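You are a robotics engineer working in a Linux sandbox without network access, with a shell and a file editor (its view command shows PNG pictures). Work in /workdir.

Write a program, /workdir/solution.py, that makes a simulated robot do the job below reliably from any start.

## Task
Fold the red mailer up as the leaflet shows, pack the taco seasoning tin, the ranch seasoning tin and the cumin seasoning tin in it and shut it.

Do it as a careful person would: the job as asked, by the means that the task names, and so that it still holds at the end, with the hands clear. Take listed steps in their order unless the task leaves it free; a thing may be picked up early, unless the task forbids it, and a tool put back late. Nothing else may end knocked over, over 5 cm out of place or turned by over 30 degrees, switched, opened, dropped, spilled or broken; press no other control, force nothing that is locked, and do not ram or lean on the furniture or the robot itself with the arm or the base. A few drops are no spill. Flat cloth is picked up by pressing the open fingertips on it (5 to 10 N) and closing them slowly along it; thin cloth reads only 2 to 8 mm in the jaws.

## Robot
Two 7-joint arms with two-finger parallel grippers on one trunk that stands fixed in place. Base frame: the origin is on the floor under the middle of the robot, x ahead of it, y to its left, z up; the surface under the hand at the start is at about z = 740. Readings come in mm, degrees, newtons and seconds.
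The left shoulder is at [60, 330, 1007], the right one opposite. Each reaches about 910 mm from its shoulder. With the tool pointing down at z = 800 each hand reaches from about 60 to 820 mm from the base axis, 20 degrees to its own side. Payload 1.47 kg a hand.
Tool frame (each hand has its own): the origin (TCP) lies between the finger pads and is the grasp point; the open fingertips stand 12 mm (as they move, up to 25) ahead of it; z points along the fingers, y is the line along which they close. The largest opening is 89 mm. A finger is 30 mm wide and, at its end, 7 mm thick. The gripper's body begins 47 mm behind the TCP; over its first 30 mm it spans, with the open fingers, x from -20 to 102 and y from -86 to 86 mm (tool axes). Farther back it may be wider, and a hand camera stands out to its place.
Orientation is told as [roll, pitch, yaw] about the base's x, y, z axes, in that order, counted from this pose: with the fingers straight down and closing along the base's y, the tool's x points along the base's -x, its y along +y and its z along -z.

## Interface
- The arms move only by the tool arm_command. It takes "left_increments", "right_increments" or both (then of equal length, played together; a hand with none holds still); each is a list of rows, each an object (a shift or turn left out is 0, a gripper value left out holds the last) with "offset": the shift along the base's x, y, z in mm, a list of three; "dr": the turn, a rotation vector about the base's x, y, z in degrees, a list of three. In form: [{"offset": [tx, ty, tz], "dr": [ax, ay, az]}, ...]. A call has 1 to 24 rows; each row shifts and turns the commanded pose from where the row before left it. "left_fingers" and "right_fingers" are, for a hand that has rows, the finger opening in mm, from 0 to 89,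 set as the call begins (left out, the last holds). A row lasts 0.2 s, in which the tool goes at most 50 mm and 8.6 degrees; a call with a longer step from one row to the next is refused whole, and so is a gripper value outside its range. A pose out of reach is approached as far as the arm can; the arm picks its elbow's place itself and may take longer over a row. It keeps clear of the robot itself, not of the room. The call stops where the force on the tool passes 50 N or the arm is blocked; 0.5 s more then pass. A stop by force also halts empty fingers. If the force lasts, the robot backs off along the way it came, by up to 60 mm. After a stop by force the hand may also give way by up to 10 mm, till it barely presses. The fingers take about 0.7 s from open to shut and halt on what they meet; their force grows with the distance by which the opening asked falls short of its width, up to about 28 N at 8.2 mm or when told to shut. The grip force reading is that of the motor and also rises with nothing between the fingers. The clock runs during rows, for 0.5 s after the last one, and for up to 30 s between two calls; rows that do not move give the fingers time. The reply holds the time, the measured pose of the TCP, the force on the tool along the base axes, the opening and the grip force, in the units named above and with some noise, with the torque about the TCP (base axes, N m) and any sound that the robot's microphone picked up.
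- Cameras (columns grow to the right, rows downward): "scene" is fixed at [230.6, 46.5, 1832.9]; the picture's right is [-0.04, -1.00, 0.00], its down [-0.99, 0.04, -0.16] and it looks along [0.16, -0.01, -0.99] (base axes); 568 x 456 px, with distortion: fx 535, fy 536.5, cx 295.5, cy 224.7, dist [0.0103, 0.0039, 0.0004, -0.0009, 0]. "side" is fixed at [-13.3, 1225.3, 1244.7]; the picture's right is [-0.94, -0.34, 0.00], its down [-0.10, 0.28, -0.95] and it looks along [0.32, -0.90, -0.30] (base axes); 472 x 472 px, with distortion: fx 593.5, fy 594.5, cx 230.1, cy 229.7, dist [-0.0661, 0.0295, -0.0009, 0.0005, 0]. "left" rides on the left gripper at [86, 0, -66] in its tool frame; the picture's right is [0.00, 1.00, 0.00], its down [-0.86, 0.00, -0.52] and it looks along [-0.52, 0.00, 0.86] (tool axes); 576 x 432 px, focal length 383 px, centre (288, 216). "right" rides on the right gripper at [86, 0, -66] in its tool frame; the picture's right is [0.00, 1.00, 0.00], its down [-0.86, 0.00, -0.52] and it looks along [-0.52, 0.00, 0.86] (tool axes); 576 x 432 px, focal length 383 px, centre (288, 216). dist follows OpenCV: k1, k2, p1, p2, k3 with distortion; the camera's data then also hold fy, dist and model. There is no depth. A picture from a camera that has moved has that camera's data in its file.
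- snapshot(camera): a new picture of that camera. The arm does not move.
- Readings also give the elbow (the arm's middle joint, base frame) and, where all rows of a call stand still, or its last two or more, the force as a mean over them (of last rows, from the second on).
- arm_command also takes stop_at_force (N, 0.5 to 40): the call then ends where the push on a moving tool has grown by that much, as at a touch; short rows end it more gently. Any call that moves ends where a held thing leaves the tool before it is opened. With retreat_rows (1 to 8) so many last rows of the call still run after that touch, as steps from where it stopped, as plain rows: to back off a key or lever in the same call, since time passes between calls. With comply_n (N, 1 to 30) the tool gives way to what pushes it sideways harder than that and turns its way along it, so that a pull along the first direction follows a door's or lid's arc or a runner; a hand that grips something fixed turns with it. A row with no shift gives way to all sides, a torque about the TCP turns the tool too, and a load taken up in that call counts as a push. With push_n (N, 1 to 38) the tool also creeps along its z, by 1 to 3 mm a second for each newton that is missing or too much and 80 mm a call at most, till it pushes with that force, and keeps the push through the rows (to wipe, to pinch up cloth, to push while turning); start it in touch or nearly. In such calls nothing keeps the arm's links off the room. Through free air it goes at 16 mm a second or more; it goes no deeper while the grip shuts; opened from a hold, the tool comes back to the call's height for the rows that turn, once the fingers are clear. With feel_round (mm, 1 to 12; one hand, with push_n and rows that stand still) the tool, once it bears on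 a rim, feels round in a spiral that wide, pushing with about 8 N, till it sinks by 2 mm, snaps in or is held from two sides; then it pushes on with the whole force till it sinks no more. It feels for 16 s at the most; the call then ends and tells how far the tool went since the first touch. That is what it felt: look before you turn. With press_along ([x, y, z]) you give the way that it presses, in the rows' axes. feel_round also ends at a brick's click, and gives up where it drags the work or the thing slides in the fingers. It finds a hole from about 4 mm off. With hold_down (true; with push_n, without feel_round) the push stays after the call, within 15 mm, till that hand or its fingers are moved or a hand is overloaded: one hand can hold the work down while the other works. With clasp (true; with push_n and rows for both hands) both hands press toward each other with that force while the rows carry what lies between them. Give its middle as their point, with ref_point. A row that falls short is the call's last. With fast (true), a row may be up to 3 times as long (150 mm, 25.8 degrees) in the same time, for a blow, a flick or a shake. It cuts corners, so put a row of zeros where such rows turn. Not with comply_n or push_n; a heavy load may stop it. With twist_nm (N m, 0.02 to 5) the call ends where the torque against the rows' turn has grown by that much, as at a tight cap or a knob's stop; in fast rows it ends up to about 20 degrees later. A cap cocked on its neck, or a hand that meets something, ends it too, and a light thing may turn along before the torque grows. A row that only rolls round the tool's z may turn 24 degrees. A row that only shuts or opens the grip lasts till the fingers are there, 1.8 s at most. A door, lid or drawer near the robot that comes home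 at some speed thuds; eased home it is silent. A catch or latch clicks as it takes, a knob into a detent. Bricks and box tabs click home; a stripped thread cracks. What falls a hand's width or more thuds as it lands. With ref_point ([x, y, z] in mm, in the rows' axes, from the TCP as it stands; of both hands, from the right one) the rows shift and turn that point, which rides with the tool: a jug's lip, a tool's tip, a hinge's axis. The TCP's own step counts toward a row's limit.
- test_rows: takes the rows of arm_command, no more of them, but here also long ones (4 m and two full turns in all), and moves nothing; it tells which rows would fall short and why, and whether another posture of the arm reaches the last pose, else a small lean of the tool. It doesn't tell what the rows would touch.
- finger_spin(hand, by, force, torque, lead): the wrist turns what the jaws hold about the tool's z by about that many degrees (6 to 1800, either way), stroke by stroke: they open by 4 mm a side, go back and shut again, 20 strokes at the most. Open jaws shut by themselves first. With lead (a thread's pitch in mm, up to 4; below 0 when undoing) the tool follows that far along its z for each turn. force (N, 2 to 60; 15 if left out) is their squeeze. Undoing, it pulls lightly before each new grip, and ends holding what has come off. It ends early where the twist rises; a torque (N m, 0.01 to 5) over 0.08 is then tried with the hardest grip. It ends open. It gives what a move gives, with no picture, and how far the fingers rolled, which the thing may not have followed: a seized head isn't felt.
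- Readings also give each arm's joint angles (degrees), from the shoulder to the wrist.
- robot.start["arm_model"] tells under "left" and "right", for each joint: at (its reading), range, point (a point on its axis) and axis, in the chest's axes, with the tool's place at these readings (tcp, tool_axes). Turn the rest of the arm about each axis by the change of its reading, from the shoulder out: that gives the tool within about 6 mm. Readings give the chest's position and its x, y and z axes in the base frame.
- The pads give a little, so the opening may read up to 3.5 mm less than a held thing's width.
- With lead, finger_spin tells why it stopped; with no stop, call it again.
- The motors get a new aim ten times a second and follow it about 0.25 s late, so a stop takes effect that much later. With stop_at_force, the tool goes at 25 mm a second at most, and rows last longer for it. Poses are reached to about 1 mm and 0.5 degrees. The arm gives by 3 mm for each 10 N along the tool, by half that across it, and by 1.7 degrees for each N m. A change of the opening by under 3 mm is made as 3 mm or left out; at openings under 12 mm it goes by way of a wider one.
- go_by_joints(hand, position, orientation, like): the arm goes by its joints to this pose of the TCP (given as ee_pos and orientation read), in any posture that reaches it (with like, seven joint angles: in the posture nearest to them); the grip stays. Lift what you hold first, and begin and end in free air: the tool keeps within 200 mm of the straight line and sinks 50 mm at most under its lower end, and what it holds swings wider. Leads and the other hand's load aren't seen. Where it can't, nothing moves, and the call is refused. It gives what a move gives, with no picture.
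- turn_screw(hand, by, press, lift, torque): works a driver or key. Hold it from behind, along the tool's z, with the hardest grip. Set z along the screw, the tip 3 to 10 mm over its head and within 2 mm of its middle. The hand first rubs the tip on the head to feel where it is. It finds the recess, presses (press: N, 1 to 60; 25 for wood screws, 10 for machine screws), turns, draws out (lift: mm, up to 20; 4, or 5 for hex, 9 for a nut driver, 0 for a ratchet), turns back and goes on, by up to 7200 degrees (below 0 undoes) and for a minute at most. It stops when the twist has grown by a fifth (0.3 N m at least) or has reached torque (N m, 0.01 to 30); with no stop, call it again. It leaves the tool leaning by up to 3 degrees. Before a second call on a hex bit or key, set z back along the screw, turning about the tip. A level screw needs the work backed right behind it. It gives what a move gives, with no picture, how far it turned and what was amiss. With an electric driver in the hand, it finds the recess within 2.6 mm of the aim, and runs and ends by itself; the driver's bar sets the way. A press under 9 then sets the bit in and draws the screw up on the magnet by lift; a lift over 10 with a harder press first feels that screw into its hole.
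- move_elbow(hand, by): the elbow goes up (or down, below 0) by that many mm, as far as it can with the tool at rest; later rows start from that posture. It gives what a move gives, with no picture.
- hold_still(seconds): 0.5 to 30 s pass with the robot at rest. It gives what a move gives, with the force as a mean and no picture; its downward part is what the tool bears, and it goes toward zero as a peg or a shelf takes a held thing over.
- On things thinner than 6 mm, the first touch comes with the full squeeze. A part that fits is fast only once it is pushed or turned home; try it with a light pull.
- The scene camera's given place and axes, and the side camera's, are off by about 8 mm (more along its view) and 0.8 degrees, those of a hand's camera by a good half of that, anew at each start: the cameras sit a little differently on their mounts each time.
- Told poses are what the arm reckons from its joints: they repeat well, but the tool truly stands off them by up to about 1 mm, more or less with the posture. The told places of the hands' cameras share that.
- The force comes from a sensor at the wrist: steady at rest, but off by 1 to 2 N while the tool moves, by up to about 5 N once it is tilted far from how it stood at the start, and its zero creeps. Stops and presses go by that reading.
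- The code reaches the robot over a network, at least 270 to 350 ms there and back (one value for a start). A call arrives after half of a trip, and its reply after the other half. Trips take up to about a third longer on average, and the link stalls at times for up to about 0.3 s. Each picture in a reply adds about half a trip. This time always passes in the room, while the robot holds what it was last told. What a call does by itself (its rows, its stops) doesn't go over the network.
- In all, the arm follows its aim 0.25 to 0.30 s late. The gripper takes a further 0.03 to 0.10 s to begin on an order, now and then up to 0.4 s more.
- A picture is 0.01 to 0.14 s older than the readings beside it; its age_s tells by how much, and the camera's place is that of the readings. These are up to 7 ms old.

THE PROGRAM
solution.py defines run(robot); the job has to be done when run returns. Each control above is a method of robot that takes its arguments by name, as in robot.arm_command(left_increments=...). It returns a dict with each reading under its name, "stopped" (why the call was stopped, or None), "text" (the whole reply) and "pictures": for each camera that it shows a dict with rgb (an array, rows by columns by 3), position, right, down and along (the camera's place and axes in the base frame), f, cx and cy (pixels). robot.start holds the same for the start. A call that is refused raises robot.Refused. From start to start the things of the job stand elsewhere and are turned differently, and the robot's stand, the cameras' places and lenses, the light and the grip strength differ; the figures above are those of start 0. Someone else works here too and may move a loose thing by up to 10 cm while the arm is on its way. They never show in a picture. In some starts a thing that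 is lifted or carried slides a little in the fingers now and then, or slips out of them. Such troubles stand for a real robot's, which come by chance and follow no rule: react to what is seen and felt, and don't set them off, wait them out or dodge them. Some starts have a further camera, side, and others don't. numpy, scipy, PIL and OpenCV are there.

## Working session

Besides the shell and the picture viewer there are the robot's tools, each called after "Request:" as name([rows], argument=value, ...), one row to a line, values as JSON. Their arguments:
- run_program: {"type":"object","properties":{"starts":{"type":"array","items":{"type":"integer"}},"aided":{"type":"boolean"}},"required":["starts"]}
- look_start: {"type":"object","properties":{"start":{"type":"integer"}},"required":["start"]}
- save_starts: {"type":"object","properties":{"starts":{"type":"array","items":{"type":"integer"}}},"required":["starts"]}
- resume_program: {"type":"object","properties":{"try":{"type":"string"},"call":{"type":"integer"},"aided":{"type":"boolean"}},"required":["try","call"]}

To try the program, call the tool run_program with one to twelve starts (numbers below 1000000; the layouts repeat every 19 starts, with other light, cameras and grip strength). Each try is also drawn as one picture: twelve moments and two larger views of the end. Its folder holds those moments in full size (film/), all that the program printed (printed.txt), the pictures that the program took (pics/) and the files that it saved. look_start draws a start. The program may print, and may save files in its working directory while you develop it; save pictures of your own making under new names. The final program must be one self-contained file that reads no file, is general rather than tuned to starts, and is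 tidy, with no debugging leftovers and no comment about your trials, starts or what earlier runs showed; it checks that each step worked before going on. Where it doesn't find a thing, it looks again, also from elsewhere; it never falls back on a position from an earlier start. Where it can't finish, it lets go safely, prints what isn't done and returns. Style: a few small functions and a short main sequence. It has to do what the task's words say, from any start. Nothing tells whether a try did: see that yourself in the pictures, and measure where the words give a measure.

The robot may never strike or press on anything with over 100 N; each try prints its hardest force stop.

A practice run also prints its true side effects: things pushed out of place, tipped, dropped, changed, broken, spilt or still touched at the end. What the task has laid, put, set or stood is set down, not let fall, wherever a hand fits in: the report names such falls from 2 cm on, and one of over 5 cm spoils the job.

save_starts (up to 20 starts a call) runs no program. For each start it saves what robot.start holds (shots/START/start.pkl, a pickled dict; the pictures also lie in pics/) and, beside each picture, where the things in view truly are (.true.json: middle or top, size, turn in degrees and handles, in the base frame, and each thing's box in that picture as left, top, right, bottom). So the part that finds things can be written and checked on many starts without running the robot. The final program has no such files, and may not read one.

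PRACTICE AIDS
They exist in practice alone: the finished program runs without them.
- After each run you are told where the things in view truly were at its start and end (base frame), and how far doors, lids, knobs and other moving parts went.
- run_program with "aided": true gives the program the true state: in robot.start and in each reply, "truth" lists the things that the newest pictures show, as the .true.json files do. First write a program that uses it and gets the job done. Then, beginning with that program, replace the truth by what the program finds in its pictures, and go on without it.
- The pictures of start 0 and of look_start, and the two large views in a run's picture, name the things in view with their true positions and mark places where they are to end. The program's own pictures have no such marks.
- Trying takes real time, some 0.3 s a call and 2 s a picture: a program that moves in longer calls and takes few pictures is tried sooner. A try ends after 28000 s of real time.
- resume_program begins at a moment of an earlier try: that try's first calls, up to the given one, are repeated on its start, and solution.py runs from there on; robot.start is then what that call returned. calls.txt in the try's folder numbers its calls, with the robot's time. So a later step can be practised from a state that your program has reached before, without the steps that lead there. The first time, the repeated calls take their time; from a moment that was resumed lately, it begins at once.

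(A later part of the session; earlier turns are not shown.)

```bash
cd /workdir && cat sides.py lid.py
```

```text
# ---------------------------------------------------------------- side walls
# Each side is an outer wall, a narrow top and a flap, which rolls over the ears and clicks into the floor.

def corner(hand, u, z, lean=0):
    """The pose that puts the inner corner of the shut fingers at u, z."""
    return hand.at((u, -8, z), 180, (lean, 0), (-PAD, 0, 0))


def peel_flap(hand, newton=10):
    """Lift the flap's edge off the table by friction, so that a finger can get under it."""
    bot = hand.bot
    settle(hand.other, 20)
    hand.free(at_least(hand.aim, 90), hand.at((262, -8, 90), 180), opening=0)
    look(hand)
    if bite(hand, corner(hand, 235, 0), -hand.box.axes @ X, newton) is not None:
        bot.follow()
        bot.box = bot.box.shifted(hand.box.axes @ X * np.clip(hand.box.local(hand.tip())[0] - PAD - 234.3, -3, 3))
        ahead, _, up = (hand.aim - corner(hand, 235, 0))[:3] @ hand.box.axes

        def edge(a):
            c, s = cs(a)
            return corner(hand, 170 + (65 + ahead) * c, (65 - newton / STIFF * min(1, a / 45)) * s + up * c)
        hand.go(*map(edge, np.r_[steps(0, 12, 3), steps(12, 44, 4), steps(44, 56, 6)]), rest=1)
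        log('peeled', hand, hand.other)
    hand.free(corner(hand, 222, 62), corner(hand, 246, 45, 10), corner(hand, 246, 11, 18), mm=25)
    bot.follow()
    felt = bot.box
    lifted = look(hand, flap=21) > 9
    bot.box = felt
    return bool(lifted)


def lift_side(hand):
    """Get under the flap and swing the whole side up, so that the outer wall stays off the table."""
    def arc(a):
        (c, s), r = cs(a), np.interp(a, [28, 90], [114, 100])
        return corner(hand, 103.3 + r * c, HINGE + r * s, np.interp(a, [28, 50, 80, 95], [45, 32, 10, 0]))
    if not peel_flap(hand):
        return False
    scoop = (228, 12, 20), (223, 19, 30), (219, 28, 38), (213, 41, 45), (204, 56, 45)
    hand.go(*[corner(hand, *place) for place in scoop], mm=10)
    hand.go(*map(arc, steps(28, 84, 7)), rest=1)
    log('rising', hand, hand.other)
    hand.free(*map(arc, steps(84, 42, 14)), corner(hand, 215, 50, 38), corner(hand, 205, 23, 37), mm=28)
    log('round', hand, hand.other)


def crease_top(hand):
    """Stand the outer wall against the ears and bend its top over them."""
    settle(hand.other, 20)
    hand.bot.follow()
    if hand.aim[2] > TABLE + 100:
        hand.free(hand.at((250, -8, 120), 180), corner(hand, 246, 45, 20), corner(hand, 205, 23, 37), opening=0)
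    way = (174, 30, 38), (168, 41, 36), (157, 55, 32), (141, 67, 28), (122, 75, 25), (103, 76.5, 25)
    hand.go(*[corner(hand, *place) for place in way], mm=12)
    log('up', hand, hand.other)
    hand.bot.follow()
    hand.go(corner(hand, 88, 76, 28), hand.at((91, -8, 61), 180, (30, 0)), mm=5, rest=1)
    log('crease', hand, hand.other)
    hand.bot.follow()
    way = (97, 68, 180, 15), (94, 70, 180, 0), (90, 70, 225, 0), (88, 70, 270, 0)
    hand.go(*[hand.at((u, -8, z), az, (lean, 0)) for u, z, az, lean in way], mm=5, rest=1)
    log('crease', hand, hand.other)


def astride(hand, u, z, lean=0):
    return hand.at((u, -8, z), 270, (0, lean))


def work(hand, opening, *way):
    """A move in touch with the side wall, which may end early where that resists."""
    try:
        hand.go(*way, opening=opening, mm=8, rest=3 if opening < 12 else 1)
    except Stopped as why:
        print(f'side wall: {why}')
        settle(hand.other, 20)
    log('roll %.1f' % hand.width(), hand, hand.other)


def roll_flap(hand):
    """Come down astride the wall and close the fingers by stages, which rolls the flap down inside it."""
    hand.bot.follow()
    if hand.aim[2] > TABLE + 100:
        hand.free(astride(hand, 114, 130), astride(hand, 114, 38), opening=89)
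        first = 89, [(100, 40), (66, 54)]
    else:
        first = 76, [(88, 73), (92, 74), (95, 74), (95, 74), (95, 54)]
    for opening, way in (first, (52, [(83, 54), (83, 46), (89, 38)]), (40, [(89, 38), (91, 28), (94, 24), (94, 10)]),
                         (26, [(94, 10), (97, 10)]), (0, [(100, 10)])):
        work(hand, opening, *[astride(hand, *place) for place in way])
    for lean in (-12, 8):
        if hand.width() > 12:
            work(hand, 0, astride(hand, 100, 11, lean))


def click_flap(hand):
    """Bear on the wall's top with the palm, and squeeze, till both tabs have clicked into the floor."""
    bot = hand.bot
    bot.follow()
    work(hand, 15, hand.aim, hand.aim, *[hand.at((99.5, 8, z), 270, (0, -27)) for z in (22, 14)])
    for newton in (21, 23, 27, 31):
        for _ in range(5):
            miss = newton - hand.load()[2]
            if miss < 3 or bot.clicks >= 2:
                break
            work(hand, 15, moved(hand.aim, bearing(hand, min(miss, 12)) * ([1, 1, 1] if hand.load()[2] > 6 else Z)))
        if bot.clicks < 2:
            work(hand, 0, hand.aim)
            work(hand, 15, hand.aim)
    hand.free(hand.here(), hand.at((100, 0, 30), 270), opening=22)


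def lock_side(hand):
    hand.bot.clicks = 0
    roll_flap(hand)
    click_flap(hand)
    if hand.bot.clicks < 2:
        let_go(hand)
        return False
    hand.bot.eyes.expect(hand, wall=90, top=90, flap=90)


def clamp_side(hand):
    """Take over the hold, astride the locked wall."""
    hand.bot.follow()
    hand.free(*[hand.at((100, 0, z), 270) for z in (hand.aim[2] - TABLE, 7)], opening=22)
    hand.go(hand.at((100, 0, 1.5), 270), opening=18, mm=2, rest=2)
    if not shut_on_card(hand, 6, 13):
        let_go(hand)
        return False
    settle(hand, 20)
    look(hand)


def fold_side(hand):
    insist(finish_ear, hand)
    insist(lift_side, hand)
    insist(crease_top, hand)
    insist(lock_side, hand)


# ---------------------------------------------------------------- the lid
# Its angle counts from upright toward shut, the tuck flap's from in line with the lid.

def on_lid(lid, s, off=0, tuck=0, r=0):
    """The v, z of a point s along the lid and r along the tuck flap, off their outer side."""
    (c, sn), (c2, sn2) = cs(lid), cs(lid + tuck)
    return vec(HALF_V - s * sn - r * sn2 + off * c2, HINGE + WALL + s * c + r * c2 + off * sn2)


def tuck_pose(hand, lid, tuck, r=10):
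    return hand.at((20, *on_lid(lid, LID, 0, tuck, r)), 180, (0, -lid - tuck))


def pinch_tuck(hand):
    """Hold the lid upright by its tuck flap."""
    eyes = hand.bot.eyes
    hand.free(at_least(hand.aim, 270), hand.at((20, 80, 270), 180), opening=76)
    lid, = look(hand, lid=eyes.angles['lid'])
    hand.free(*[hand.at((20, on_lid(lid, 145)[0], z), 180) for z in (270, 200)])
    hand.free(tuck_pose(hand, 0, 0), opening=30)
    if not shut_on_card(hand):
        let_go(hand)
        return False
    hand.anchor = hand.tip()
    eyes.expect(hand, lid=-4)
    look(hand)


def fold_wing(hand):
    """Sweep the wing round with one finger and pinch it flat on the lid."""
    def at(u, ahead):
        return hand.at((u, HALF_V + 18 - ahead, 140), 0, (50, 0))
    hand.free(hand.at((200, -20, 150), 0, (25, 0)), at(195, -32), at(136, -28), opening=36)
    hand.go(at(132, 0), at(126, 18), at(112, 28), at(92, 28), at(62, 28), at(62, 21), mm=12, rest=1)
    hand.go(hand.aim, opening=12, rest=4)
    log('wing pinched %.1f' % hand.width(), hand, hand.other)
    hand.free(at(62, 21), at(62, 28), at(100, 28), at(160, 28), hand.at((220, -20, 150), 0, (25, 0)), opening=36, mm=20)


def fingertip(hand, u, z):
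    """Shut fingers that lean far out to their side, so that the other hand has room."""
    return hand.at((u, -25, z), 90, (40, 0), (7, 0, 0))


def hold_side(hand):
    if hand.anchor is None:
        hand.free(fingertip(hand, 170, 110), fingertip(hand, 101.5, 85), fingertip(hand, 101.5, 71), opening=0)
        press([hand], 16)
        hand.anchor = hand.tip()


def fold_tuck(hand):
    if not hand.gripping:
        insist(pinch_tuck, hand)
    hold_side(hand.other)
    way = [tuck_pose(hand, *angles) for angles in ((-10, 20), (-20, 40), (-30, 60), (-38, 80), (-42, 93), (-46, 106))]
    hand.go(*way, mm=12, rest=2)
    log('tuck', hand, hand.other)
    hand.go(*[tuck_pose(hand, *angles) for angles in ((-38, 90), (-30, 72), (-22, 55))], mm=12)
    hand.free(hand.aim, tuck_pose(hand, -22, 55, 75), opening=30)


def tuck_in(hand, opening=74):
    """Bring the lid down with the rear finger, while the front one bends the tuck flap in behind the front wall."""
    def by_rear(lid, s, lean, off=HINGE):
        return hand.at((25, *(on_lid(lid, s, off) + opening / 2 * cs(-lean) * [-1, -1])), 0, (0, lean))

    def astride(lid, tuck, r):
        front = on_lid(lid, LID, HINGE, tuck, r)
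        along, across = (front - on_lid(lid, 0, HINGE)) @ turn(Z, lid + 90)[:2, :2]
        s = along - np.sqrt(opening ** 2 - across ** 2)
        return by_rear(lid, s, -heading(on_lid(lid, s, HINGE) - front))
    behind = by_rear(-25, 108, 0, 13)
    hand.free(at_least(hand.aim, 250), raised(behind, 85), behind, opening=opening)
    down = [by_rear(a, 108, np.interp(a, [-5, 25], [0, 25])) for a in (-20, -10, 0, 10, 20)]
    hand.go(*down, by_rear(30, 100, 25), by_rear(38, 90, 22), mm=10)
    for way in (((42, 58, 50), (43, 70, 48), (44, 82, 46), (45, 94, 44), (46, 100, 42), (48, 107, 40)), ((56, 107, 40), (64, 107, 39), (71, 106, 33))):
        hand.go(*[astride(*place) for place in way], mm=10, rest=1)
        log('lid', hand, hand.other)


def shut_lid(hand):
    """Once the tuck flap's end is inside, the other hand takes the lid over and presses it home."""
    bot, helper = hand.bot, hand.other
    hold_side(helper)
    tuck_in(hand)
    bot.follow()
    helper.free(helper.here(), raised(helper.here(), 5), fingertip(helper, 105, 128), fingertip(helper, 62, 126), mm=25)
    helper.go(fingertip(helper, 62, 96), mm=5, rest=1)
    log('taken', hand, helper)
    hand.free(hand.aim, hand.aim, raised(hand.aim, 80), hand.at((200, -20, 170)), opening=89, mm=20)
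    log('clear', hand, helper)
    helper.go(fingertip(helper, 62, 71), mm=4, rest=1)
    log('down', hand, helper)
    press([helper], 14)
    bot.wait(5)
    let_up([helper], 40)
    helper.free(helper.at((220, -20, 170)))
    return bool(look(hand, lid=90, tuck=90)[0] > 82)
```

```bash
cd /workdir && sed -n 98,112p runs/050_start0/printed.txt | cut -c1-230; echo; sed -n 126,150p runs/050_start18/printed.txt | cut -c1-230; echo; sed -n 152,186p runs/050_start15/printed.txt | cut -c1-230
```

```text
228 454s == lift_side True L(-217.5,-8.6,13.6)F(0.0,0.0,0.0) R(97.1,-0.5,3.2)F(2.2,-1.9,12.6) B=89 F=88 Li=23 Lo=26 Lt=3 Rbe=91 Rfe=91 Rw=-1
229 455s settle R(97.1,-0.5,3.1)F(3.1,-3.9,21.9) L(-217.5,-8.1,13.9)F(-0.1,-0.0,0.3) B=89 F=89 Li=23 Lo=26 Lt=3 Rbe=91 Rfe=91 Rw=-1 box(-2,1)/-0
230 456s settle R(97.1,-0.4,3.1)F(-0.4,0.6,15.2) L(-217.7,-8.1,13.8)F(-0.1,-0.0,0.3) B=89 F=89 Li=23 Lo=26 Lt=3 Rbe=91 Rfe=91 Rw=-1 box(-2,1)/-0
231 458s settle R(97.1,-0.4,3.1)F(1.7,-2.5,22.9) L(-217.6,-8.1,13.9)F(-0.1,0.1,0.4) B=89 F=89 Li=23 Lo=26 Lt=3 Rbe=91 Rfe=91 Rw=-1 box(-2,1)/-0
232 461s up L(-116.3,-7.6,70.7)F(-1.3,0.1,0.6) R(98.3,0.2,3.0)F(2.7,-3.7,24.6) Lbe=90 Lfe=90 Li=23 Lo=89 Lt=3 Rbe=91 Rfe=91 box(-1,2)/-0
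   TEXT 233 stopped in row 7 (left hand): the force on the tool passed its limit at 50 N (the readings are from after the stop); the commanded pose is now the measured one
crease_top: stopped in row 7 (left hand): the force on the tool passed its limit at 50 N (the readings are from after the stop); the commanded pose is now the measured one
   TEXT 235 left hand out of reach, approached as far as the arm can: row 1
240   look (351.0,-3.2,268.4) by (-1.6,1.9,-1.0) len (770) err(0.2,0.0,-0.6)
240 476s == crease_top False L(-334.5,19.4,260.0)F(0.0,0.0,0.0) R(99.8,0.1,3.4)F(0.0,-0.7,1.5) B=88 F=88 Lbe=89 Lfe=88 Lid=-14 Rbe=90 Rfe=90 Rw=-1
241 479s settle R(99.4,0.3,3.0)F(7.5,-10.8,34.2) L(-334.5,18.7,260.2)F(0.1,0.0,-0.1) B=89 F=89 Lbe=89 Lfe=88 Lid=-14 Rbe=90 Rfe=90 Rw=-1
242 480s settle R(101.5,-2.7,3.3)F(-0.9,0.5,5.6) L(-334.5,19.1,260.0)F(0.0,0.0,0.1) B=88 F=88 Lbe=89 Lfe=88 Lid=-14 Rbe=90 Rfe=90 Rw=-1 box(2,-3)/1
243 482s settle R(101.5,-2.9,3.1)F(7.5,-9.5,35.0) L(-334.5,18.7,260.2)F(-0.0,0.2,0.0) B=89 F=89 Lbe=89 Lfe=88 Lid=-14 Rbe=90 Rfe=90 Rw=-1 box(2,-4)/1
246 493s up L(-117.2,-8.2,70.0)F(-0.7,0.3,0.9) R(98.8,1.3,2.9)F(5.0,-8.1,32.8) Lbe=89 Lfe=89 Li=24 Lo=84 Lt=29 Rbe=91 Rfe=91
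247 495s crease L(-98.3,-6.3,67.0)F(-20.7,-6.7,21.6) R(100.2,0.1,3.0)F(6.9,-6.8,35.4) Lbe=113 Lfe=113 Li=24 Lo=91 Lt=63 Rbe=91 Rfe=91

266 515s round R(217.3,-8.1,13.7)F(0.0,0.0,0.0) L(-99.0,-2.1,2.7)F(-2.7,-1.0,21.3) B=88 F=88 Lbe=90 Lfe=90 Li=96 Lo=90 Lt=84 Ri=24 Ro=26 Rt=1
266 515s == lift_side True R(217.3,-8.1,13.7)F(0.0,0.0,0.0) L(-99.0,-2.1,2.7)F(-2.7,-1.0,21.3) B=88 F=88 Lbe=90 Lfe=90 Li=96 Lo=90 Lt=84 Ri=24 Ro=26 Rt=1
267 516s settle L(-99.0,-2.1,2.7)F(-1.4,-0.8,20.2) R(217.4,-8.3,13.7)F(0.2,0.0,0.0) B=88 F=88 Lbe=90 Lfe=90 Li=96 Lo=90 Lt=84 Ri=24 Ro=26 Rt=1
268 520s up R(116.6,-8.5,69.7)F(1.5,0.1,1.3) L(-99.9,-2.3,2.7)F(0.2,-0.8,20.4) Lbe=90 Lfe=90 Li=96 Lo=90 Lt=84 Rbe=92 Rfe=91 Ri=24 Rw=-1 Ro=90 Rt=1
   TEXT 269 stopped in row 7 (right hand): the force on the tool passed its limit at 50 N (the readings are from after the stop); the commanded pose is now the measured one
crease_top: stopped in row 7 (right hand): the force on the tool passed its limit at 50 N (the readings are from after the stop); the commanded pose is now the measured one
   TEXT 271 right hand out of reach, approached as far as the arm can: row 1
276   look (347.1,2.1,271.0) by (1.1,1.8,1.1) len (652) err(0.9,2.1,-0.0)
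276 534s == crease_top False R(332.7,26.1,259.6)F(0.0,0.0,0.0) L(-100.9,-2.1,2.9)F(0.0,0.2,-0.1) B=88 F=88 Lbe=90 Lfe=90 Li=96 Lo=90 Lt=84 Lid=-14 Rbe=92 Rfe=91 box(-1,-2)/0
277 537s settle L(-100.5,-1.3,3.0)F(-5.3,-8.8,26.1) R(332.7,25.7,259.8)F(0.2,-0.2,-0.1) B=88 F=88 Lbe=90 Lfe=90 Li=96 Lo=90 Lt=84 Lid=-14 Rbe=92 Rfe=91
278 538s settle L(-100.5,-1.2,3.0)F(0.2,3.7,12.4) R(332.7,26.1,259.6)F(0.2,-0.1,0.0) B=88 F=88 Lbe=90 Lfe=90 Li=96 Lo=90 Lt=84 Lid=-14 Rbe=92 Rfe=91
279 540s settle L(-100.5,-1.2,2.9)F(-1.7,-2.7,23.7) R(332.7,25.8,259.7)F(0.1,-0.0,-0.1) B=88 F=88 Lbe=90 Lfe=90 Li=96 Lo=90 Lt=84 Lid=-14 Rbe=92 Rfe=91
282 551s up R(117.2,-7.8,70.4)F(0.8,0.5,0.8) L(-100.6,-1.8,2.9)F(-1.2,-1.9,23.3) Lbe=90 Lfe=90 Li=96 Lo=90 Lt=84 Rbe=92 Rfe=91 Ri=24 Rw=-1 Ro=83 Rt=28 box(-0,-2)/0
   TEXT 283 stopped in row 7 (right hand): the force on the tool passed its limit at 50 N (the readings are from after the stop); the commanded pose is now the measured one
crease_top: stopped in row 7 (right hand): the force on the tool passed its limit at 50 N (the readings are from after the stop); the commanded pose is now the measured one
289   look (349.2,2.5,271.3) by (-0.0,0.6,0.4) len (705) err(0.5,2.2,0.3)
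289 564s == crease_top False R(333.4,22.7,259.0)F(0.0,0.0,0.0) L(-100.9,-2.0,2.9)F(0.3,0.1,-0.6) B=88 F=88 Lbe=90 Lfe=90 Li=96 Lo=90 Lt=84 Lid=-14 Rbe=92 Rfe=91 box(-1,-2)/-0
290 567s settle L(-100.3,-1.2,2.7)F(-4.7,-6.8,24.8) R(333.3,22.3,259.1)F(0.0,0.0,0.2) B=88 F=88 Lbe=90 Lfe=90 Li=96 Lo=90 Lt=84 Lid=-14 Rbe=92 Rfe=91
291 569s settle L(-100.1,-0.9,2.6)F(-1.9,0.0,18.9) R(333.3,22.5,259.0)F(-0.1,-0.1,0.3) B=88 F=88 Lbe=90 Lfe=90 Li=96 Lo=90 Lt=84 Lid=-14 Rbe=92 Rfe=91
294 580s up R(116.2,-7.9,70.2)F(0.9,0.6,0.5) L(-100.7,-2.0,2.6)F(-0.6,0.3,16.1) Lbe=90 Lfe=90 Li=96 Lo=90 Lt=84 Rbe=92 Rfe=91 Ri=24 Rw=-1 Ro=84 Rt=29
295 582s crease R(95.8,-4.6,67.4)F(19.2,-6.4,24.8) L(-102.9,-2.1,2.7)F(-5.3,0.7,18.6) Lbe=90 Lfe=90 Li=96 Lo=90 Lt=84 Rbe=113 Rfe=113 Ri=25 Rw=-1 Ro=91 Rt=64 box(-2,-0)/1
296 586s crease R(87.3,-7.8,70.1)F(0.3,0.8,3.1) L(-100.5,-2.1,2.7)F(-4.4,0.1,18.0) Lbe=90 Lfe=90 Li=96 Lo=90 Lt=84 Rbe=92 Rfe=92 Ri=39 Rw=-1 Ro=82 Rt=57
296 586s == crease_top True R(87.3,-7.8,70.1)F(0.3,0.8,3.1) L(-100.5,-2.1,2.7)F(-4.4,0.1,18.0) Lbe=90 Lfe=90 Li=96 Lo=90 Lt=84 Rbe=92 Rfe=92 Ri=39 Rw=-1 Ro=82 Rt=57
297 589s roll 76.3 R(94.5,-7.8,54.1)F(-0.1,0.7,2.1) L(-100.8,-2.0,2.7)F(-4.0,0.1,17.9) Lbe=90 Lfe=90 Li=96 Lo=90 Lt=84 Rbe=92 Rfe=91 Ri=46 Rw=-1 Ro=82 Rt=67
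298 591s roll 52.7 R(87.9,-7.7,38.6)F(-2.3,-0.0,1.3) L(-101.0,-2.0,2.6)F(-3.9,0.1,17.8) F=88 Lbe=90 Lfe=90 Li=96 Lo=90 Lt=84 Rbe=89 Rfe=89 Ri=48 Ro=86 Rt=81

332 669s shut 2.9 L(-19.5,61.9,194.5)F(-0.2,0.0,0.1) R(329.7,-22.1,260.5)F(0.0,0.2,0.2) B=91 Lbe=90 Li=98 Lo=90 Lt=81 Lid=-3 Rbe=90 Rw=-1 Rt=84 T=2 box(-1,-2)/0
335   look (395.8,-2.0,270.1) by (0.8,-2.1,-0.6) len (705) err(2.0,-0.2,-0.9)
335 669s == pinch_tuck True L(-20.9,63.8,194.5)F(-0.2,0.0,0.1) R(329.0,-16.9,260.5)F(0.0,0.2,0.2) B=91 Lbe=90 Li=98 Lo=90 Lt=81 Lid=-3 Rbe=90 Rw=-1 Rt=84 T=2 box(-2,0)/1
338 679s wing pinched 12.5 R(62.0,58.4,139.9)F(-0.7,0.5,0.0) L(-20.2,63.3,194.5)F(1.3,-0.8,0.8) B=91 Lt=81 Lid=-4 Rbe=90 Rfe=90 Ri=95 Rw=167 Ro=90 Rt=84 T=3 box(-1,-4)/1
342   look (392.7,-1.7,270.0) by (-0.6,-2.9,-0.0) len (841,774) right wing=77/90.5 BADANGLE err(1.7,-0.3,-1.0)
342 683s == fold_wing True R(220.7,-17.1,150.0)F(0.0,0.0,0.0) L(-20.4,66.7,194.4)F(-0.1,0.2,0.3) B=91 Lt=81 Lid=-4 Rbe=90 Rfe=90 Ri=95 Rw=90 Ro=90 Rt=84 T=3 box(-2,0)/1
351   look (392.3,4.2,271.0) by (-5.9,-0.4,0.9) len (750,366) lid=-7/-9.0 err(-4.2,-0.7,-0.0) BADPOSE
354 709s shut 2.9 R(20.3,61.4,194.9)F(0.1,0.2,-0.1) L(-326.5,-6.2,260.8)F(0.2,-0.6,0.1) B=91 Lbe=90 Lt=81 Lid=-2 Rbe=90 Ri=95 Rw=90 Ro=90 Rt=84 T=2 box(5,-0)/0
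357   look (390.5,3.9,271.4) by (0.2,-1.8,0.4) len (627) err(-5.0,-0.4,0.4) BADPOSE
357 709s == pinch_tuck True R(20.5,63.0,194.9)F(0.1,0.2,-0.1) L(-326.8,-2.0,260.8)F(0.2,-0.6,0.1) B=91 Lbe=90 Lt=81 Lid=-3 Rbe=90 Ri=95 Rw=90 Ro=90 Rt=84 T=2 box(5,0)/-0
360 720s wing pinched 13.2 L(-62.1,58.5,140.5)F(0.7,0.3,-0.1) R(19.8,62.8,194.6)F(-1.4,-1.2,0.4) B=91 Lbe=90 Lfe=90 Li=98 Lw=165 Lo=90 Lt=81 Lid=-4 Rw=90 Rt=84 T=3 box(4,-4)/-0
364   look (387.3,4.1,271.3) by (0.2,-3.4,-0.1) len (761,740) left wing=77/89.1 BADANGLE err(-4.1,-1.7,0.3) BADPOSE
364 723s == fold_wing True L(-220.3,-16.7,150.2)F(0.0,0.0,0.0) R(20.2,66.4,194.6)F(-0.2,-0.4,0.4) B=91 Lbe=90 Lfe=90 Li=98 Lw=89 Lo=90 Lt=81 Lid=-4 Rw=90 Rt=84 T=3 box(4,2)/-0
   TEXT 366 left hand out of reach, approached as far as the arm can: row 1
368 734s press L(-96.5,-24.9,66.9)F(-1.0,-0.2,16.0) B=91 F=90 Lbe=90 Lfe=90 Li=98 Lw=89 Lo=90 Lt=81 Lid=-4 Rw=90 T=3 box(4,2)/-0
369 738s tuck R(20.4,141.3,157.2)F(2.2,0.5,6.7) L(-100.1,-26.9,60.9)F(-5.1,-0.6,3.5) B=87 F=90 Lbe=90 Lfe=90 Li=98 Lw=89 Lo=90 Lt=81 Lid=-40 Rw=90 T=104 box(7,3)/1
374   look (392.2,-4.6,272.1) by (10.0,7.2,0.8) len (734,729) lid=-21/-18.0 tuck=50/53.2 err(-2.3,1.3,-0.9)
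374 742s == fold_tuck True R(11.9,60.6,238.3)F(0.0,0.0,0.0) L(-107.0,-30.6,60.6)F(-0.1,-0.1,0.5) B=90 F=90 Lbe=90 Lfe=90 Li=98 Lw=89 Lo=90 Lt=81 Lid=-18 Rw=90 T=53 box(2,-1)/1
378 759s lid R(25.5,0.7,118.6)F(5.7,6.7,23.0) L(-107.0,-30.6,60.8)F(-0.1,0.2,0.1) B=91 Lbe=90 Lfe=90 Li=98 Lw=89 Lo=90 Lt=81 Lid=-20 Rw=90 Rt=84 T=102 box(1,-61)/-3
   TEXT 379 stopped in row 5 (right hand): the force on the tool passed its limit at 58 N (the readings are from after the stop); the commanded pose is now the measured one
shut_lid: stopped in row 5 (right hand): the force on the tool passed its limit at 58 N (the readings are from after the stop); the commanded pose is now the measured one
   TEXT 382 left hand out of reach, approached as far as the arm can: row 1
386   look (327.9,-9.8,268.0) by (2.8,-64.5,-4.1) len (146,927) err(-0.1,-2.1,-0.0)
386 771s == shut_lid False R(318.8,64.0,259.9)F(0.0,0.0,0.0) L(-341.0,39.5,260.1)F(0.0,0.0,0.0) Lbe=90 Lw=89 Lo=90 Lt=82 Rbe=90 Rfe=90 Ri=96 Rw=90 Ro=90 Rt=84 T=60 box(0,2)/0
   TEXT 388 left hand out of reach, approached as far as the arm can: row 1
390 782s press L(-96.3,-25.0,68.2)F(0.4,-0.6,16.2) B=91 F=90 Lbe=90 Lfe=90 Li=98 Lw=89 Lo=90 Lt=82 Lid=-14 Rt=84 T=60 box(0,2)/0
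393 792s lid R(24.3,-8.9,105.5)F(0.3,-0.8,5.4) L(-96.5,-24.9,68.2)F(0.1,-0.8,16.2) F=90 Lbe=90 Lfe=90 Li=98 Lw=92 Lo=90 Lt=82 Lid=44 Rw=90 Rt=84 T=104 box(0,2)/0
394 794s lid R(24.5,-18.0,79.0)F(0.7,-0.7,5.8) L(-96.6,-24.9,68.2)F(-0.3,-0.6,16.2) F=89 Lbe=90 Lfe=90 Li=98 Lw=95 Lo=90 Lt=82 Lid=65 Rw=90 Rt=84 T=104 box(0,2)/0
   TEXT 396 stopped in row 8 (right hand): the held thing left the tool; the commanded pose is now the measured one
397 800s taken R(25.1,-18.5,76.3)F(-0.1,0.2,-0.4) L(-56.9,-24.4,101.2)F(0.3,0.7,1.5) F=89 Lfe=90 Li=98 Lw=89 Lo=90 Lt=82 Lid=72 Ri=95 Rw=90 Rt=84 T=102 box(0,3)/0
398 804s clear R(200.0,-20.6,170.1)F(0.0,0.0,0.0) L(-55.9,-25.4,100.7)F(-0.0,0.1,2.0) B=91 F=89 Lbe=90 Lfe=90 Li=98 Lw=89 Lo=90 Lt=82 Lid=72 Rt=84 T=102 box(0,2)/0
399 806s down R(199.7,-20.5,170.1)F(0.1,0.0,0.0) L(-56.3,-25.3,76.0)F(0.0,-0.3,1.8) B=91 F=89 Lbe=90 Lfe=90 Li=98 Lw=89 Lo=90 Lt=82 Lid=85 Rt=84 T=94 box(0,2)/0
401 810s press L(-57.1,-25.5,64.8)F(-0.7,-1.6,14.4) B=91 F=89 Lbe=90 Lfe=90 Li=98 Lw=89 Lo=90 Lt=82 Lid=91 Rt=84 T=88 box(0,2)/0
   TEXT 405 left hand out of reach, approached as far as the arm can: row 1
408   look (327.7,-10.8,268.1) by (1.3,-0.2,0.1) len (805,474,805) lid=88/None tuck=90/None err(0.9,-2.3,0.1)
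```

```bash
cd /workdir && for s in 0 3 4 6 8 9 10 11 12 15 18; do grep -A1 -E "^[0-9]+ [0-9]+s up " runs/050_start$s/printed.txt | grep -v "^--" | grep -v " up " | sed -E 's/ (B|F|Lbe|Lfe|Rfe|Rw|Lw|Lid|T)=-?[0-9]+//g' | cut -c1-150 | sed "s/^/$s: /"; done; cat vt.py
```

```text
0:    TEXT 233 stopped in row 7 (left hand): the force on the tool passed its limit at 50 N (the readings are from after the stop); the commanded pose is
0: 247 495s crease L(-98.3,-6.3,67.0)F(-20.7,-6.7,21.6) R(100.2,0.1,3.0)F(6.9,-6.8,35.4) Li=24 Lo=91 Lt=63 Rbe=91
0:    TEXT 287 stopped in row 7 (right hand): the force on the tool passed its limit at 50 N (the readings are from after the stop); the commanded pose i
0: 301 598s crease R(97.1,-6.0,67.6)F(18.6,-5.6,20.6) L(-101.8,0.8,2.6)F(-3.6,-1.0,21.7) Li=98 Lo=90 Lt=82 Rbe=113 Ri=26 Ro=91 Rt=63 box(-2,1)/0
3: 227 448s crease L(-98.5,-5.0,68.0)F(-15.1,-2.3,13.1) R(100.3,1.1,2.4)F(2.3,1.4,19.6) Li=22 Lo=91 Lt=59 Rbe=91
3: 267 522s crease R(97.5,-4.4,68.1)F(14.3,-3.0,15.2) L(-101.5,-0.6,2.9)F(-3.8,-1.2,22.3) Li=99 Lo=90 Lt=82 Rbe=109 Ri=23 Ro=91 Rt=58 box(-1,2)/1
4: 195 414s crease L(-97.0,-4.6,68.2)F(-15.3,-3.9,17.0) R(100.8,1.2,2.7)F(3.3,0.0,20.2) Li=23 Lo=91 Lt=60 Rbe=91
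4: 238 497s crease R(98.4,-5.2,68.1)F(14.3,-3.8,14.6) L(-99.3,-0.9,2.8)F(-2.3,-2.1,23.6) Li=99 Lo=90 Lt=82 Rbe=109 Ri=20 Ro=91 Rt=58
6: 251 482s crease L(-98.5,-4.5,67.8)F(-14.6,-4.2,16.6) R(100.4,2.3,2.8)F(2.9,-0.9,19.4) Li=24 Lo=91 Lt=59 Rbe=90
6: 292 558s crease R(98.1,-4.3,68.2)F(14.5,-4.7,16.3) L(-100.1,-0.5,2.9)F(-4.5,-2.0,21.6) Li=98 Lo=90 Lt=83 Rbe=110 Ri=25 Ro=91 Rt=59 lsw114/1248
8: 229 446s crease L(-96.8,-4.3,67.6)F(-15.4,-5.2,20.8) R(102.1,1.4,2.7)F(3.1,0.9,18.3) Li=23 Lo=91 Lt=62 Rbe=91 box(2,2)/-0
8: 275 531s crease R(97.4,-5.1,67.6)F(14.9,-3.9,15.8) L(-101.6,-1.3,2.7)F(-2.0,1.4,17.0) Li=98 Lo=90 Lt=83 Rbe=110 Ri=25 Ro=91 Rt=59 box(-1,1)/1
9: 208 406s crease L(-98.5,-5.1,67.6)F(-15.5,-4.9,18.2) R(100.2,1.3,3.1)F(3.9,-0.5,19.7) Li=24 Lo=91 Lt=61 Rbe=91 lsw-131/1274
9: 253 489s crease R(99.0,-5.2,67.6)F(17.2,-4.9,18.2) L(-100.6,0.5,2.5)F(-4.1,-3.0,27.7) Li=98 Lo=90 Lt=82 Rbe=113 Ri=24 Ro=91 Rt=61
10: 215 427s crease L(-98.7,-4.5,67.7)F(-13.5,-3.4,14.7) R(99.3,1.1,3.1)F(2.9,-0.2,18.2) Li=21 Lo=91 Lt=58 Rbe=90
10: 256 502s crease R(98.0,-5.4,68.2)F(14.6,-3.4,15.3) L(-99.9,0.4,2.6)F(-2.3,0.7,19.1) Li=97 Lo=90 Lt=83 Rbe=110 Ri=24 Ro=91 Rt=59
11: 206 414s crease L(-98.5,-5.3,67.4)F(-14.7,-3.7,14.2) R(100.5,2.7,2.9)F(3.0,-0.5,20.5) Li=23 Lo=91 Lt=59 Rbe=89
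11: 252 496s crease R(98.5,-4.3,68.0)F(15.6,-3.7,15.8) L(-100.4,1.4,2.3)F(-2.8,-2.0,25.0) Li=99 Lo=90 Lt=82 Rbe=111 Ri=24 Ro=91 Rt=60 box(-1,2)/0
12: 269 500s crease L(-95.3,-3.5,68.1)F(-16.5,-4.0,22.4) R(99.2,0.5,3.3)F(2.9,0.4,19.4) Li=26 Lo=92 Lt=62 Rbe=92 box(1,3)/-1
12: 310 574s crease R(98.3,-4.5,67.7)F(15.9,-4.5,17.2) L(-99.5,-2.3,3.1)F(-4.1,-0.5,18.7) Li=98 Lo=90 Lt=82 Rbe=116 Ri=25 Ro=91 Rt=60 box(1,2)/1
15: 218 444s crease L(-97.7,-4.5,67.7)F(-19.3,-6.3,22.0) R(99.5,2.0,2.7)F(3.5,0.3,22.2) Li=24 Lo=91 Lt=62 Rbe=91 box(-0,2)/0
15: 261 523s crease R(97.2,-5.4,67.6)F(15.6,-4.3,16.6) L(-101.7,0.1,2.8)F(-3.6,1.2,20.0) Li=99 Lo=90 Lt=81 Rbe=111 Ri=24 Ro=91 Rt=60 box(-2,2)/0
18: 226 445s crease L(-96.3,-5.5,67.9)F(-19.3,-6.1,25.2) R(100.7,0.7,2.8)F(4.5,0.6,20.4) Li=24 Lo=91 Lt=63 Rbe=90 box(2,1)/-0
18:    TEXT 269 stopped in row 7 (right hand): the force on the tool passed its limit at 50 N (the readings are from after the stop); the commanded pose i
18:    TEXT 283 stopped in row 7 (right hand): the force on the tool passed its limit at 50 N (the readings are from after the stop); the commanded pose i
18: 295 582s crease R(95.8,-4.6,67.4)F(19.2,-6.4,24.8) L(-102.9,-2.1,2.7)F(-5.3,0.7,18.6) Li=96 Lo=90 Lt=84 Rbe=113 Ri=25 Ro=91 Rt=64 box(-2,-0)/1
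import json,glob,pickle,time,sys,os
import tools
exec(open('/workdir/core.py').read()+open('/workdir/see.py').read())
shape=Shape()
def truth(n):
    T={}
    for p in glob.glob(f'shots/{n}/pics/*.true.json'):
        for t in json.load(open(p))['things']: T[t['name']]=t
    return T
def draw(v,state,s=2,box=None):
    im=cv2.resize(np.asarray(v.picture['rgb'])[:,:,::-1],None,fx=s,fy=s,interpolation=cv2.INTER_CUBIC)
    P=shape.place(state).outline(v.eye())[0]
    for p in v.pixels(P): cv2.circle(im,tuple(np.round(((p+.5)*s-.5)*16).astype(int).tolist()),12,(255,255,0),-1,cv2.LINE_AA,4)
    if len(v.rays):
        for p in v.pixels(v.eye()+v.rays@v.axes().T*100): cv2.circle(im,tuple(np.round(((p+.5)*s-.5)*16).astype(int).tolist()),8,(0,255,0),-1,cv2.LINE_AA,4)
    return im
def grid(ims,cols,out='v/a.png'):
    h=max(i.shape[0] for i in ims); w=max(i.shape[1] for i in ims)
    ims=[np.pad(i,((0,h-i.shape[0]),(0,w-i.shape[1]),(0,0))) for i in ims]
    while len(ims)%cols: ims.append(np.zeros_like(ims[0]))
    cv2.imwrite(out,np.vstack([np.hstack(ims[k:k+cols]) for k in range(0,len(ims),cols)]))
FLAT=np.r_[30,30,10,[.01]*17]
SD={'scene':vec(8,8,14,.8,.8,.8),'left':vec(4,4,6,.45,.45,.45),'right':vec(4,4,6,.45,.45,.45)}
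```

```bash
cd /workdir && cat t10.py; cat t9.py | head -20; cat see.py
```

```text
from vt import *
cal=pickle.load(open('v/cal.pkl','rb'))
im=[]
for n in range(19):
    s=pickle.load(open(f'shots/{n}/start.pkl','rb')); T=truth(n); G,E=cal[n]
    V={c:View(s['pictures'][c],G[c],E[c]) for c in G}; v=V['scene']
    e=table_edge([v]); print(n,e,table_edge(V.values()),end='; ')
    x=np.arange(e+680,e-60,-2.5); y=np.arange(520,-520,-2.5)
    o=np.ascontiguousarray(sample(v.rgb,v.pixels(ground(x,y)))[:,:,::-1].clip(0,255).astype(np.uint8))
    for d in(0,450,500,550): cv2.line(o,(0,int((680-d)/2.5)),(999,int((680-d)/2.5)),(255,255,0),1)
    cv2.putText(o,f'{n} {e:.0f}',(4,20),0,.6,(0,255,255),2); im.append(o)
grid(im,5)
from vt import *
cal=pickle.load(open('v/cal.pkl','rb'))
xe=[185,230,330,275,305,283,335,232,232,250,290,268,222,220,282,225,225,205,185]
im=[]
for n in range(19):
    s=pickle.load(open(f'shots/{n}/start.pkl','rb')); T=truth(n); G,E=cal[n]
    V={c:View(s['pictures'][c],G[c],E[c]) for c in G}
    o=[]
    for k in TINS:
        for c,v in V.items():
            q,xy=spot_tin(v,k,xe[n])
            if q: o.append('%s%s %.2f%s'%(k[0],c[0].upper(),q,np.round(xy-np.array(T[k+' seasoning tin']['centre'][:2])).astype(int)))
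    x,sh=table_edge([V['scene']])
    print(n,*o)
    row=np.tile((sh*255)[None,:,None],(14,1,3)).astype(np.uint8); row[:3,np.argmin(abs(x-xe[n]))]=(0,0,255)
    im.append(row); im.append(sample(V['scene'].rgb,V['scene'].pixels(ground(x,np.arange(-450,451,18.)))).transpose(1,0,2)[:,:,::-1].clip(0,255).astype(np.uint8))
grid([cv2.resize(np.vstack(im[k:k+2]),None,fx=3,fy=3,interpolation=0) for k in range(0,38,2)],4)


# ---------------------------------------------------------------- the mailer's shape

def rect(u0, u1, v0, v1):
    return [(u0, v0), (u1, v0), (u1, v1), (u0, v1)]


def mirrored(half):
    return half + [(-u, v) for u, v in half[::-1]]


def cut_blank():
    """Each panel of the flat blank: its parent, a point of its crease, the way it points and its convex pieces."""
    panels = {'base': (None, (0, HALF_V), (0, -1), [rect(-103.3, 103.3, -HALF_V, HALF_V)]),
              'front': ('base', (0, -HALF_V), (0, -1), [rect(-100, 100, -113, -HALF_V), rect(-100, -11, -124, -113), rect(11, 100, -124, -113)]),
              'back': ('base', (0, HALF_V), (0, 1), [rect(-100, 100, HALF_V, 124.8)]),
              'lid': ('back', (0, 124.4), (0, 1), [rect(-93, 93, 124.4, 245)]),
              'tuck': ('lid', (0, 244), (0, 1), [mirrored([(87.3, 244), (87.3, 283), (84, 292.3), (78, 298.2), (68, 301.6)])])}
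    ear = [(100, 64.5), (154, 64.5), (157.2, 68), (157.2, 106.6), (131.8, 120.6), (100, 122.5)]
    wing = [(92, 128), (105.5, 132.3), (118.4, 141.2), (130.6, 155), (146.2, 179.5), (146.2, 219.6), (92, 238.4)]
    for side, name in NAME.items():
        for part, parent, u, pieces in (('front ear', 'front', 100, [[(u, -v) for u, v in ear]]), ('back ear', 'back', 100, [ear]),
                                        ('wing', 'lid', 92, [wing]), ('wall', 'base', 103.3, [rect(103.3, 167.3, -62.8, 62.8)]),
                                        ('top', name + ' wall', 166.4, [rect(166.4, 173.1, -58.7, 58.7)]),
                                        ('flap', name + ' top', 173.1, [[(173.1, -58.5), (234.7, -55.5), (234.7, 55.5), (173.1, 58.5)]])):
            panels[f'{name} {part}'] = parent, (u * side, 0), (side, 0), [np.array(piece) * (side, 1) for piece in pieces]
    return panels


class Shape:
    """The mailer as hinged panels. Its state is x, y, yaw and then each panel's angle."""

    def __init__(self):
        self.panels = cut_blank()
        self.names = list(self.panels)
        self.moves = np.eye(len(self.names), dtype=bool)
        self.pieces, edges = [], []
        for k, (parent, _, _, pieces) in enumerate(self.panels.values()):
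            if parent:
                self.moves[k] |= self.moves[self.names.index(parent)]
            for piece in pieces:
                corners = np.c_[piece, np.zeros(len(piece))]
                self.pieces.append((k, ConvexHull(np.r_[corners, corners + Z * CARD]).equations.round(6)))
                for a, b in zip(corners, np.roll(corners, 1, 0)):
                    n = int(norm(b - a) // 4) + 1
                    points = a + np.outer(np.arange(n) + .5, b - a) / n
                    edges += [np.r_[k, p + Z * z, unit(b - a), p + Z * (z - HINGE) - corners.mean(0)] for p in points for z in (0, CARD)]
        self.pieces = [(k, np.unique(planes, axis=0)) for k, planes in self.pieces]
        edges = np.array(edges)
        self.owner, self.edges = edges[:, 0].astype(int), edges[:, 1:].reshape(-1, 3, 3)

    def place(self, state):
        self.origin = vec(*state[:2], TABLE)
        frames, self.creases = {None: (turn(Z, state[2]), self.origin)}, []
        for (name, (parent, point, way, _)), angle in zip(self.panels.items(), state[3:]):
            (R, t), point, axis = frames[parent], vec(*point, HINGE), vec(way[1], -way[0], 0)
            folded = R @ turn(axis, angle)
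            frames[name] = folded, t + (R - folded) @ point
            self.creases.append((R @ point + t, R @ axis))
        self.R, self.t = (np.array([frames[name][i] for name in self.names]) for i in (0, 1))
        return self

    def covers(self, eye, rays):
        hit = np.zeros(len(rays), bool)
        for k, planes in self.pieces:
            normals = planes[:, :3] @ self.R[k].T
            rate = normals @ rays.T + 1e-12
            reach = (normals @ (self.t[k] - eye) - planes[:, 3])[:, None] / rate
            hit |= np.where(rate < 0, reach, 0).max(0) < np.where(rate > 0, reach, np.inf).min(0)
        return hit

    def outline(self, eye):
        """The points of the outline as seen from eye, their outward normals and their panels."""
        points, along, out = np.einsum('nij,nkj->kni', self.R[self.owner], self.edges)
        points = points + self.t[self.owner]
        normals = units(np.cross(points - eye, along))
        normals *= np.sign((normals * out).sum(1))[:, None]
        free = ~self.covers(eye, points + .1 * normals - eye)
        return points[free], normals[free], self.owner[free]

    def slopes(self, points, normals, owner):
        """How far these points move along their normals for a unit of each part of the state."""
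        swing = [np.cross(points - point, normals) @ axis for point, axis in [(self.origin, Z)] + self.creases]
        return np.c_[normals[:, :2], np.radians(swing).T * np.c_[np.ones(len(owner)), self.moves[owner]]]


# ---------------------------------------------------------------- pictures

class View:
    """A picture, its colours balanced, with its camera. The camera's errors are shared by all its views."""

    def __init__(self, picture, gain, error):
        self.picture, self.error = picture, error
        self.rgb = cv2.GaussianBlur(np.asarray(picture['rgb'], np.float32) * gain, (0, 0), .7)
        self.K = np.array([[picture['f'], 0, picture['cx']], [0, picture.get('fy', picture['f']), picture['cy']], [0, 0, 1.]])
        self.dist = np.array(picture.get('dist', np.zeros(5)), float)
        self.told = np.array([picture[k] for k in ('right', 'down', 'along')], float).T
        self.hsv = cv2.cvtColor(self.rgb + 4, cv2.COLOR_RGB2HSV)
        self.red = self.coloured(-2, 13, .35)
        self.trace()

    def coloured(self, hue, spread, saturation):
        return (np.abs(wrap(self.hsv[..., 0] - hue)) < spread) & (self.hsv[..., 1] > saturation)

    def eye(self):
        return self.picture['position'] + self.told @ self.error[:3]

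    def axes(self):
        return self.told @ Rotation.from_rotvec(self.error[3:], degrees=True).as_matrix()

    def sights(self, pixels):
        flat = cv2.undistortPoints(np.reshape(pixels, (-1, 1, 2)).astype(float), self.K, self.dist)[:, 0]
        return units(np.c_[flat, np.ones(len(flat))])

    def on_plane(self, pixels, z):
        rays = self.sights(pixels) @ self.axes().T
        return self.eye() + rays * (TABLE + z - self.eye()[2]) / rays[:, 2:]

    def pixels(self, points):
        p = (points - self.eye()) @ self.axes()
        x, y = np.moveaxis(np.clip(p[..., :2] / np.maximum(p[..., 2:], 1), -2, 2), -1, 0)
        (k1, k2, p1, p2, _), r = self.dist, x * x + y * y
        bent = 1 + r * (k1 + r * k2) + 2 * (p1 * y + p2 * x)
        return np.stack([x * bent + p2 * r, y * bent + p1 * r], -1) * self.K.diagonal()[:2] + self.K[:2, 2]

    def trace(self):
        """Find the outline of all that is red, to a fraction of a pixel."""
        outlines, _ = cv2.findContours(self.red.astype(np.uint8), cv2.RETR_EXTERNAL, cv2.CHAIN_APPROX_NONE)
        at = np.concatenate([np.full((1, 2), -9.)] + [o[::2, 0] for o in outlines if len(o) > 30])
        pale = self.rgb @ np.float32([-.3, 1, 0])
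        normal = units(np.stack([sample(cv2.Sobel(pale, -1, *d, ksize=5), at[None])[0] for d in ((1, 0), (0, 1))], 1))
        for _ in range(3):
            across = sample(pale, at[:, None] + np.linspace(-3, 3, 13)[:, None] * normal[:, None])
            inside, outside = across[:, :2].mean(1), across[:, -2:].mean(1)
            share = np.clip((outside - across.T) / np.maximum(outside - inside, 1), 0, 1).mean(0)
            at = at + (share[:, None] - .5) * 6.5 * normal
        good = (outside > 2 * np.maximum(inside, 12)) & (at > 3).all(1) & (at < np.array(self.red.shape[::-1]) - 4).all(1)
        rays = self.sights(at)
        self.rays, self.normals = rays[good], units(self.sights(at + normal) - rays)[good]


def sample(image, pixels, outside=0):
    return cv2.remap(image, pixels.astype(np.float32), None, cv2.INTER_LINEAR, borderValue=(outside,) * 3)


def white_balance(picture):
    rgb = np.asarray(picture['rgb'], np.float32).reshape(-1, 3) + 1
    grey = np.median(rgb[(rgb.min(1) > .65 * rgb.max(1)) & (rgb.max(1) < 250)], 0)
    return grey.mean() / grey


def ground(x, y, z=0):
    return np.stack(np.broadcast_arrays(np.asarray(x)[:, None], y, TABLE + z), -1)


def match(view, shape, width):
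    """Pair the picture's outline with the shape's: the pairs' gaps in mm, their weights and slopes."""
    eye, axes = view.eye(), view.axes()
    points, normals, owner = shape.outline(eye)
    rays, bend = view.rays @ axes.T, 2 * width / norm(shape.origin - eye)
    _, k = cKDTree(np.c_[units(points - eye), normals * bend]).query(np.c_[rays, view.normals @ axes.T * bend])
    points, normals, owner = points[k], normals[k], owner[k]
    depth = norm(points - eye, axis=1)
    pixel, miss = depth / view.K[0, 0], eye + rays * depth[:, None] - points
    gaps = (miss * normals).sum(1)
    far = np.hypot(gaps, np.maximum(norm(miss, axis=1) - np.abs(gaps) - 3, 0)) / np.hypot(width, pixel)
    fits = np.maximum(1 - far ** 2, 0) ** 2 * ((view.normals @ axes.T * normals).sum(1) > .6)
    camera = -np.c_[normals @ view.told, np.radians(np.cross(points - eye, normals) @ axes)]
    return gaps, fits * pixel * 2.2, 1 / (20 * (.25 + .1 * pixel ** 2)), shape.slopes(points, normals, owner), camera


def fit(shape, views, prior, doubt, widths=(24, 16, 10, 7, 5, 3.5, 2.5, 2), errors=()):
    """The state whose outline fits the views best, and the length of outline that it explains.
    errors lists camera errors, each with its doubt, that are to be fitted too."""
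    prior = np.concatenate([prior] + [np.zeros(6)] * len(errors))
    stiff = np.concatenate([doubt] + [d for _, d in errors]) ** -2.
    n = len(doubt)
    state = np.concatenate([prior[:n]] + [e for e, _ in errors])
    for width in widths:
        shape.place(state)
        H, g, length = np.diag(stiff), stiff * (prior - state), 0
        for view in views:
            gaps, lengths, trust, slopes, camera = match(view, shape, width)
            J = np.concatenate([slopes] + [camera * (e is view.error) for e, _ in errors], 1)
            weighed = J.T * lengths * trust / max(1, width / 6) ** 2
            H, g, length = H + weighed @ J, g + weighed @ gaps, length + lengths.sum()
        state = state + np.linalg.solve(H, g)
        for k, (error, _) in enumerate(errors):
            error[:] = state[n + 6 * k:][:6]
    return state[:n], length


def search(shape, view, state, reach, yaws, cell=5.):
    """The shift and turn of a state that lays its outline best on what is red in a view."""
    near, wide = np.arange(-340, 341, cell), np.arange(-340 - reach, 341 + reach, cell)
    red = sample(view.red.astype(np.float32), view.pixels(ground(state[0] + wide, state[1] + wide)))
    rays = ground(state[0] + near, state[1] + near).reshape(-1, 3) - view.eye()
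    inside = shape.place(state).covers(view.eye(), rays).reshape(len(near), -1).astype(np.float32)
    pattern, middle = 2 * inside - cv2.dilate(inside, np.ones((13, 13))), len(near) // 2
    found = []
    for yaw in yaws:
        turned = cv2.warpAffine(pattern, cv2.getRotationMatrix2D((middle, middle), yaw, 1), pattern.shape)
        _, score, _, (j, i) = cv2.minMaxLoc(cv2.matchTemplate(red, turned, cv2.TM_CCORR))
        found.append((score, i * cell - reach, j * cell - reach, yaw))
    return np.r_[state[:3] + max(found)[1:], state[3:]]


def tin_outline(view, xy):
    rim = np.array([(*(xy + TIN_RADIUS * vec(*cs(a))), TABLE + z) for a in range(0, 360, 15) for z in (0, TIN_HEIGHT)])
    return hull_of(view.pixels(rim))


def hull_of(pixels):
    """The middle and the area of the pixels' convex hull."""
    m = cv2.moments(cv2.convexHull(np.float32(pixels)))
    return vec(m['m10'], m['m01']) / max(m['m00'], 1), m['m00']


def spot_tin(view, name, edge):
    """How fully a view shows this tin on the table (0 to 1), and where."""
    mask = cv2.morphologyEx(view.coloured(*TINS[name]).astype(np.uint8), cv2.MORPH_CLOSE, np.ones((5, 5)))
    found = [(0, (0, 0))]
    for blob in cv2.findContours(mask, cv2.RETR_EXTERNAL, cv2.CHAIN_APPROX_NONE)[0]:
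        middle, area = hull_of(blob[:, 0])
        xy = view.on_plane(middle, TIN_HEIGHT / 2)[0, :2]
        if area > 25 and edge < xy[0] < edge + 620 and abs(xy[1]) < 650:
            expected, full = tin_outline(view, xy)
            xy = 2 * xy - view.on_plane(expected, TIN_HEIGHT / 2)[0, :2]
            ratio = (area + len(blob) / 2) / max(full, 1)
            found.append((min(ratio, 1 / ratio) * (cv2.contourArea(blob) > .5 * area), tuple(xy)))
    return max(found)


def table_edge(views, limit):
    """The x of the table's near edge: the farthest line before limit along which darker turns to pale."""
    x, y, votes, seen = np.arange(150, np.clip(limit, 220, 380) + 12, 2.), np.arange(-450, 451, 6.), 0, 0
    for view in views:
        pixels = view.pixels(ground(x, y))
        blue = np.log(sample(view.rgb, pixels, np.nan)[..., 2] + 8)
        red = cv2.dilate(sample(view.red.astype(np.float32), pixels), np.ones((9, 3)))[3:-3] > 0
        rise = np.where(red, np.nan, blue[6:] - blue[:-6])
        votes, seen = votes + (rise > .12).sum(1), seen + np.isfinite(rise).sum(1)
    share = np.convolve(votes / np.maximum(seen, 60) > .4, np.ones(4), 'same')
    if share.max() < 4:
        raise Failed("the table's edge was not found")
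    return x[3:-3][share == 4].max() - 3
```

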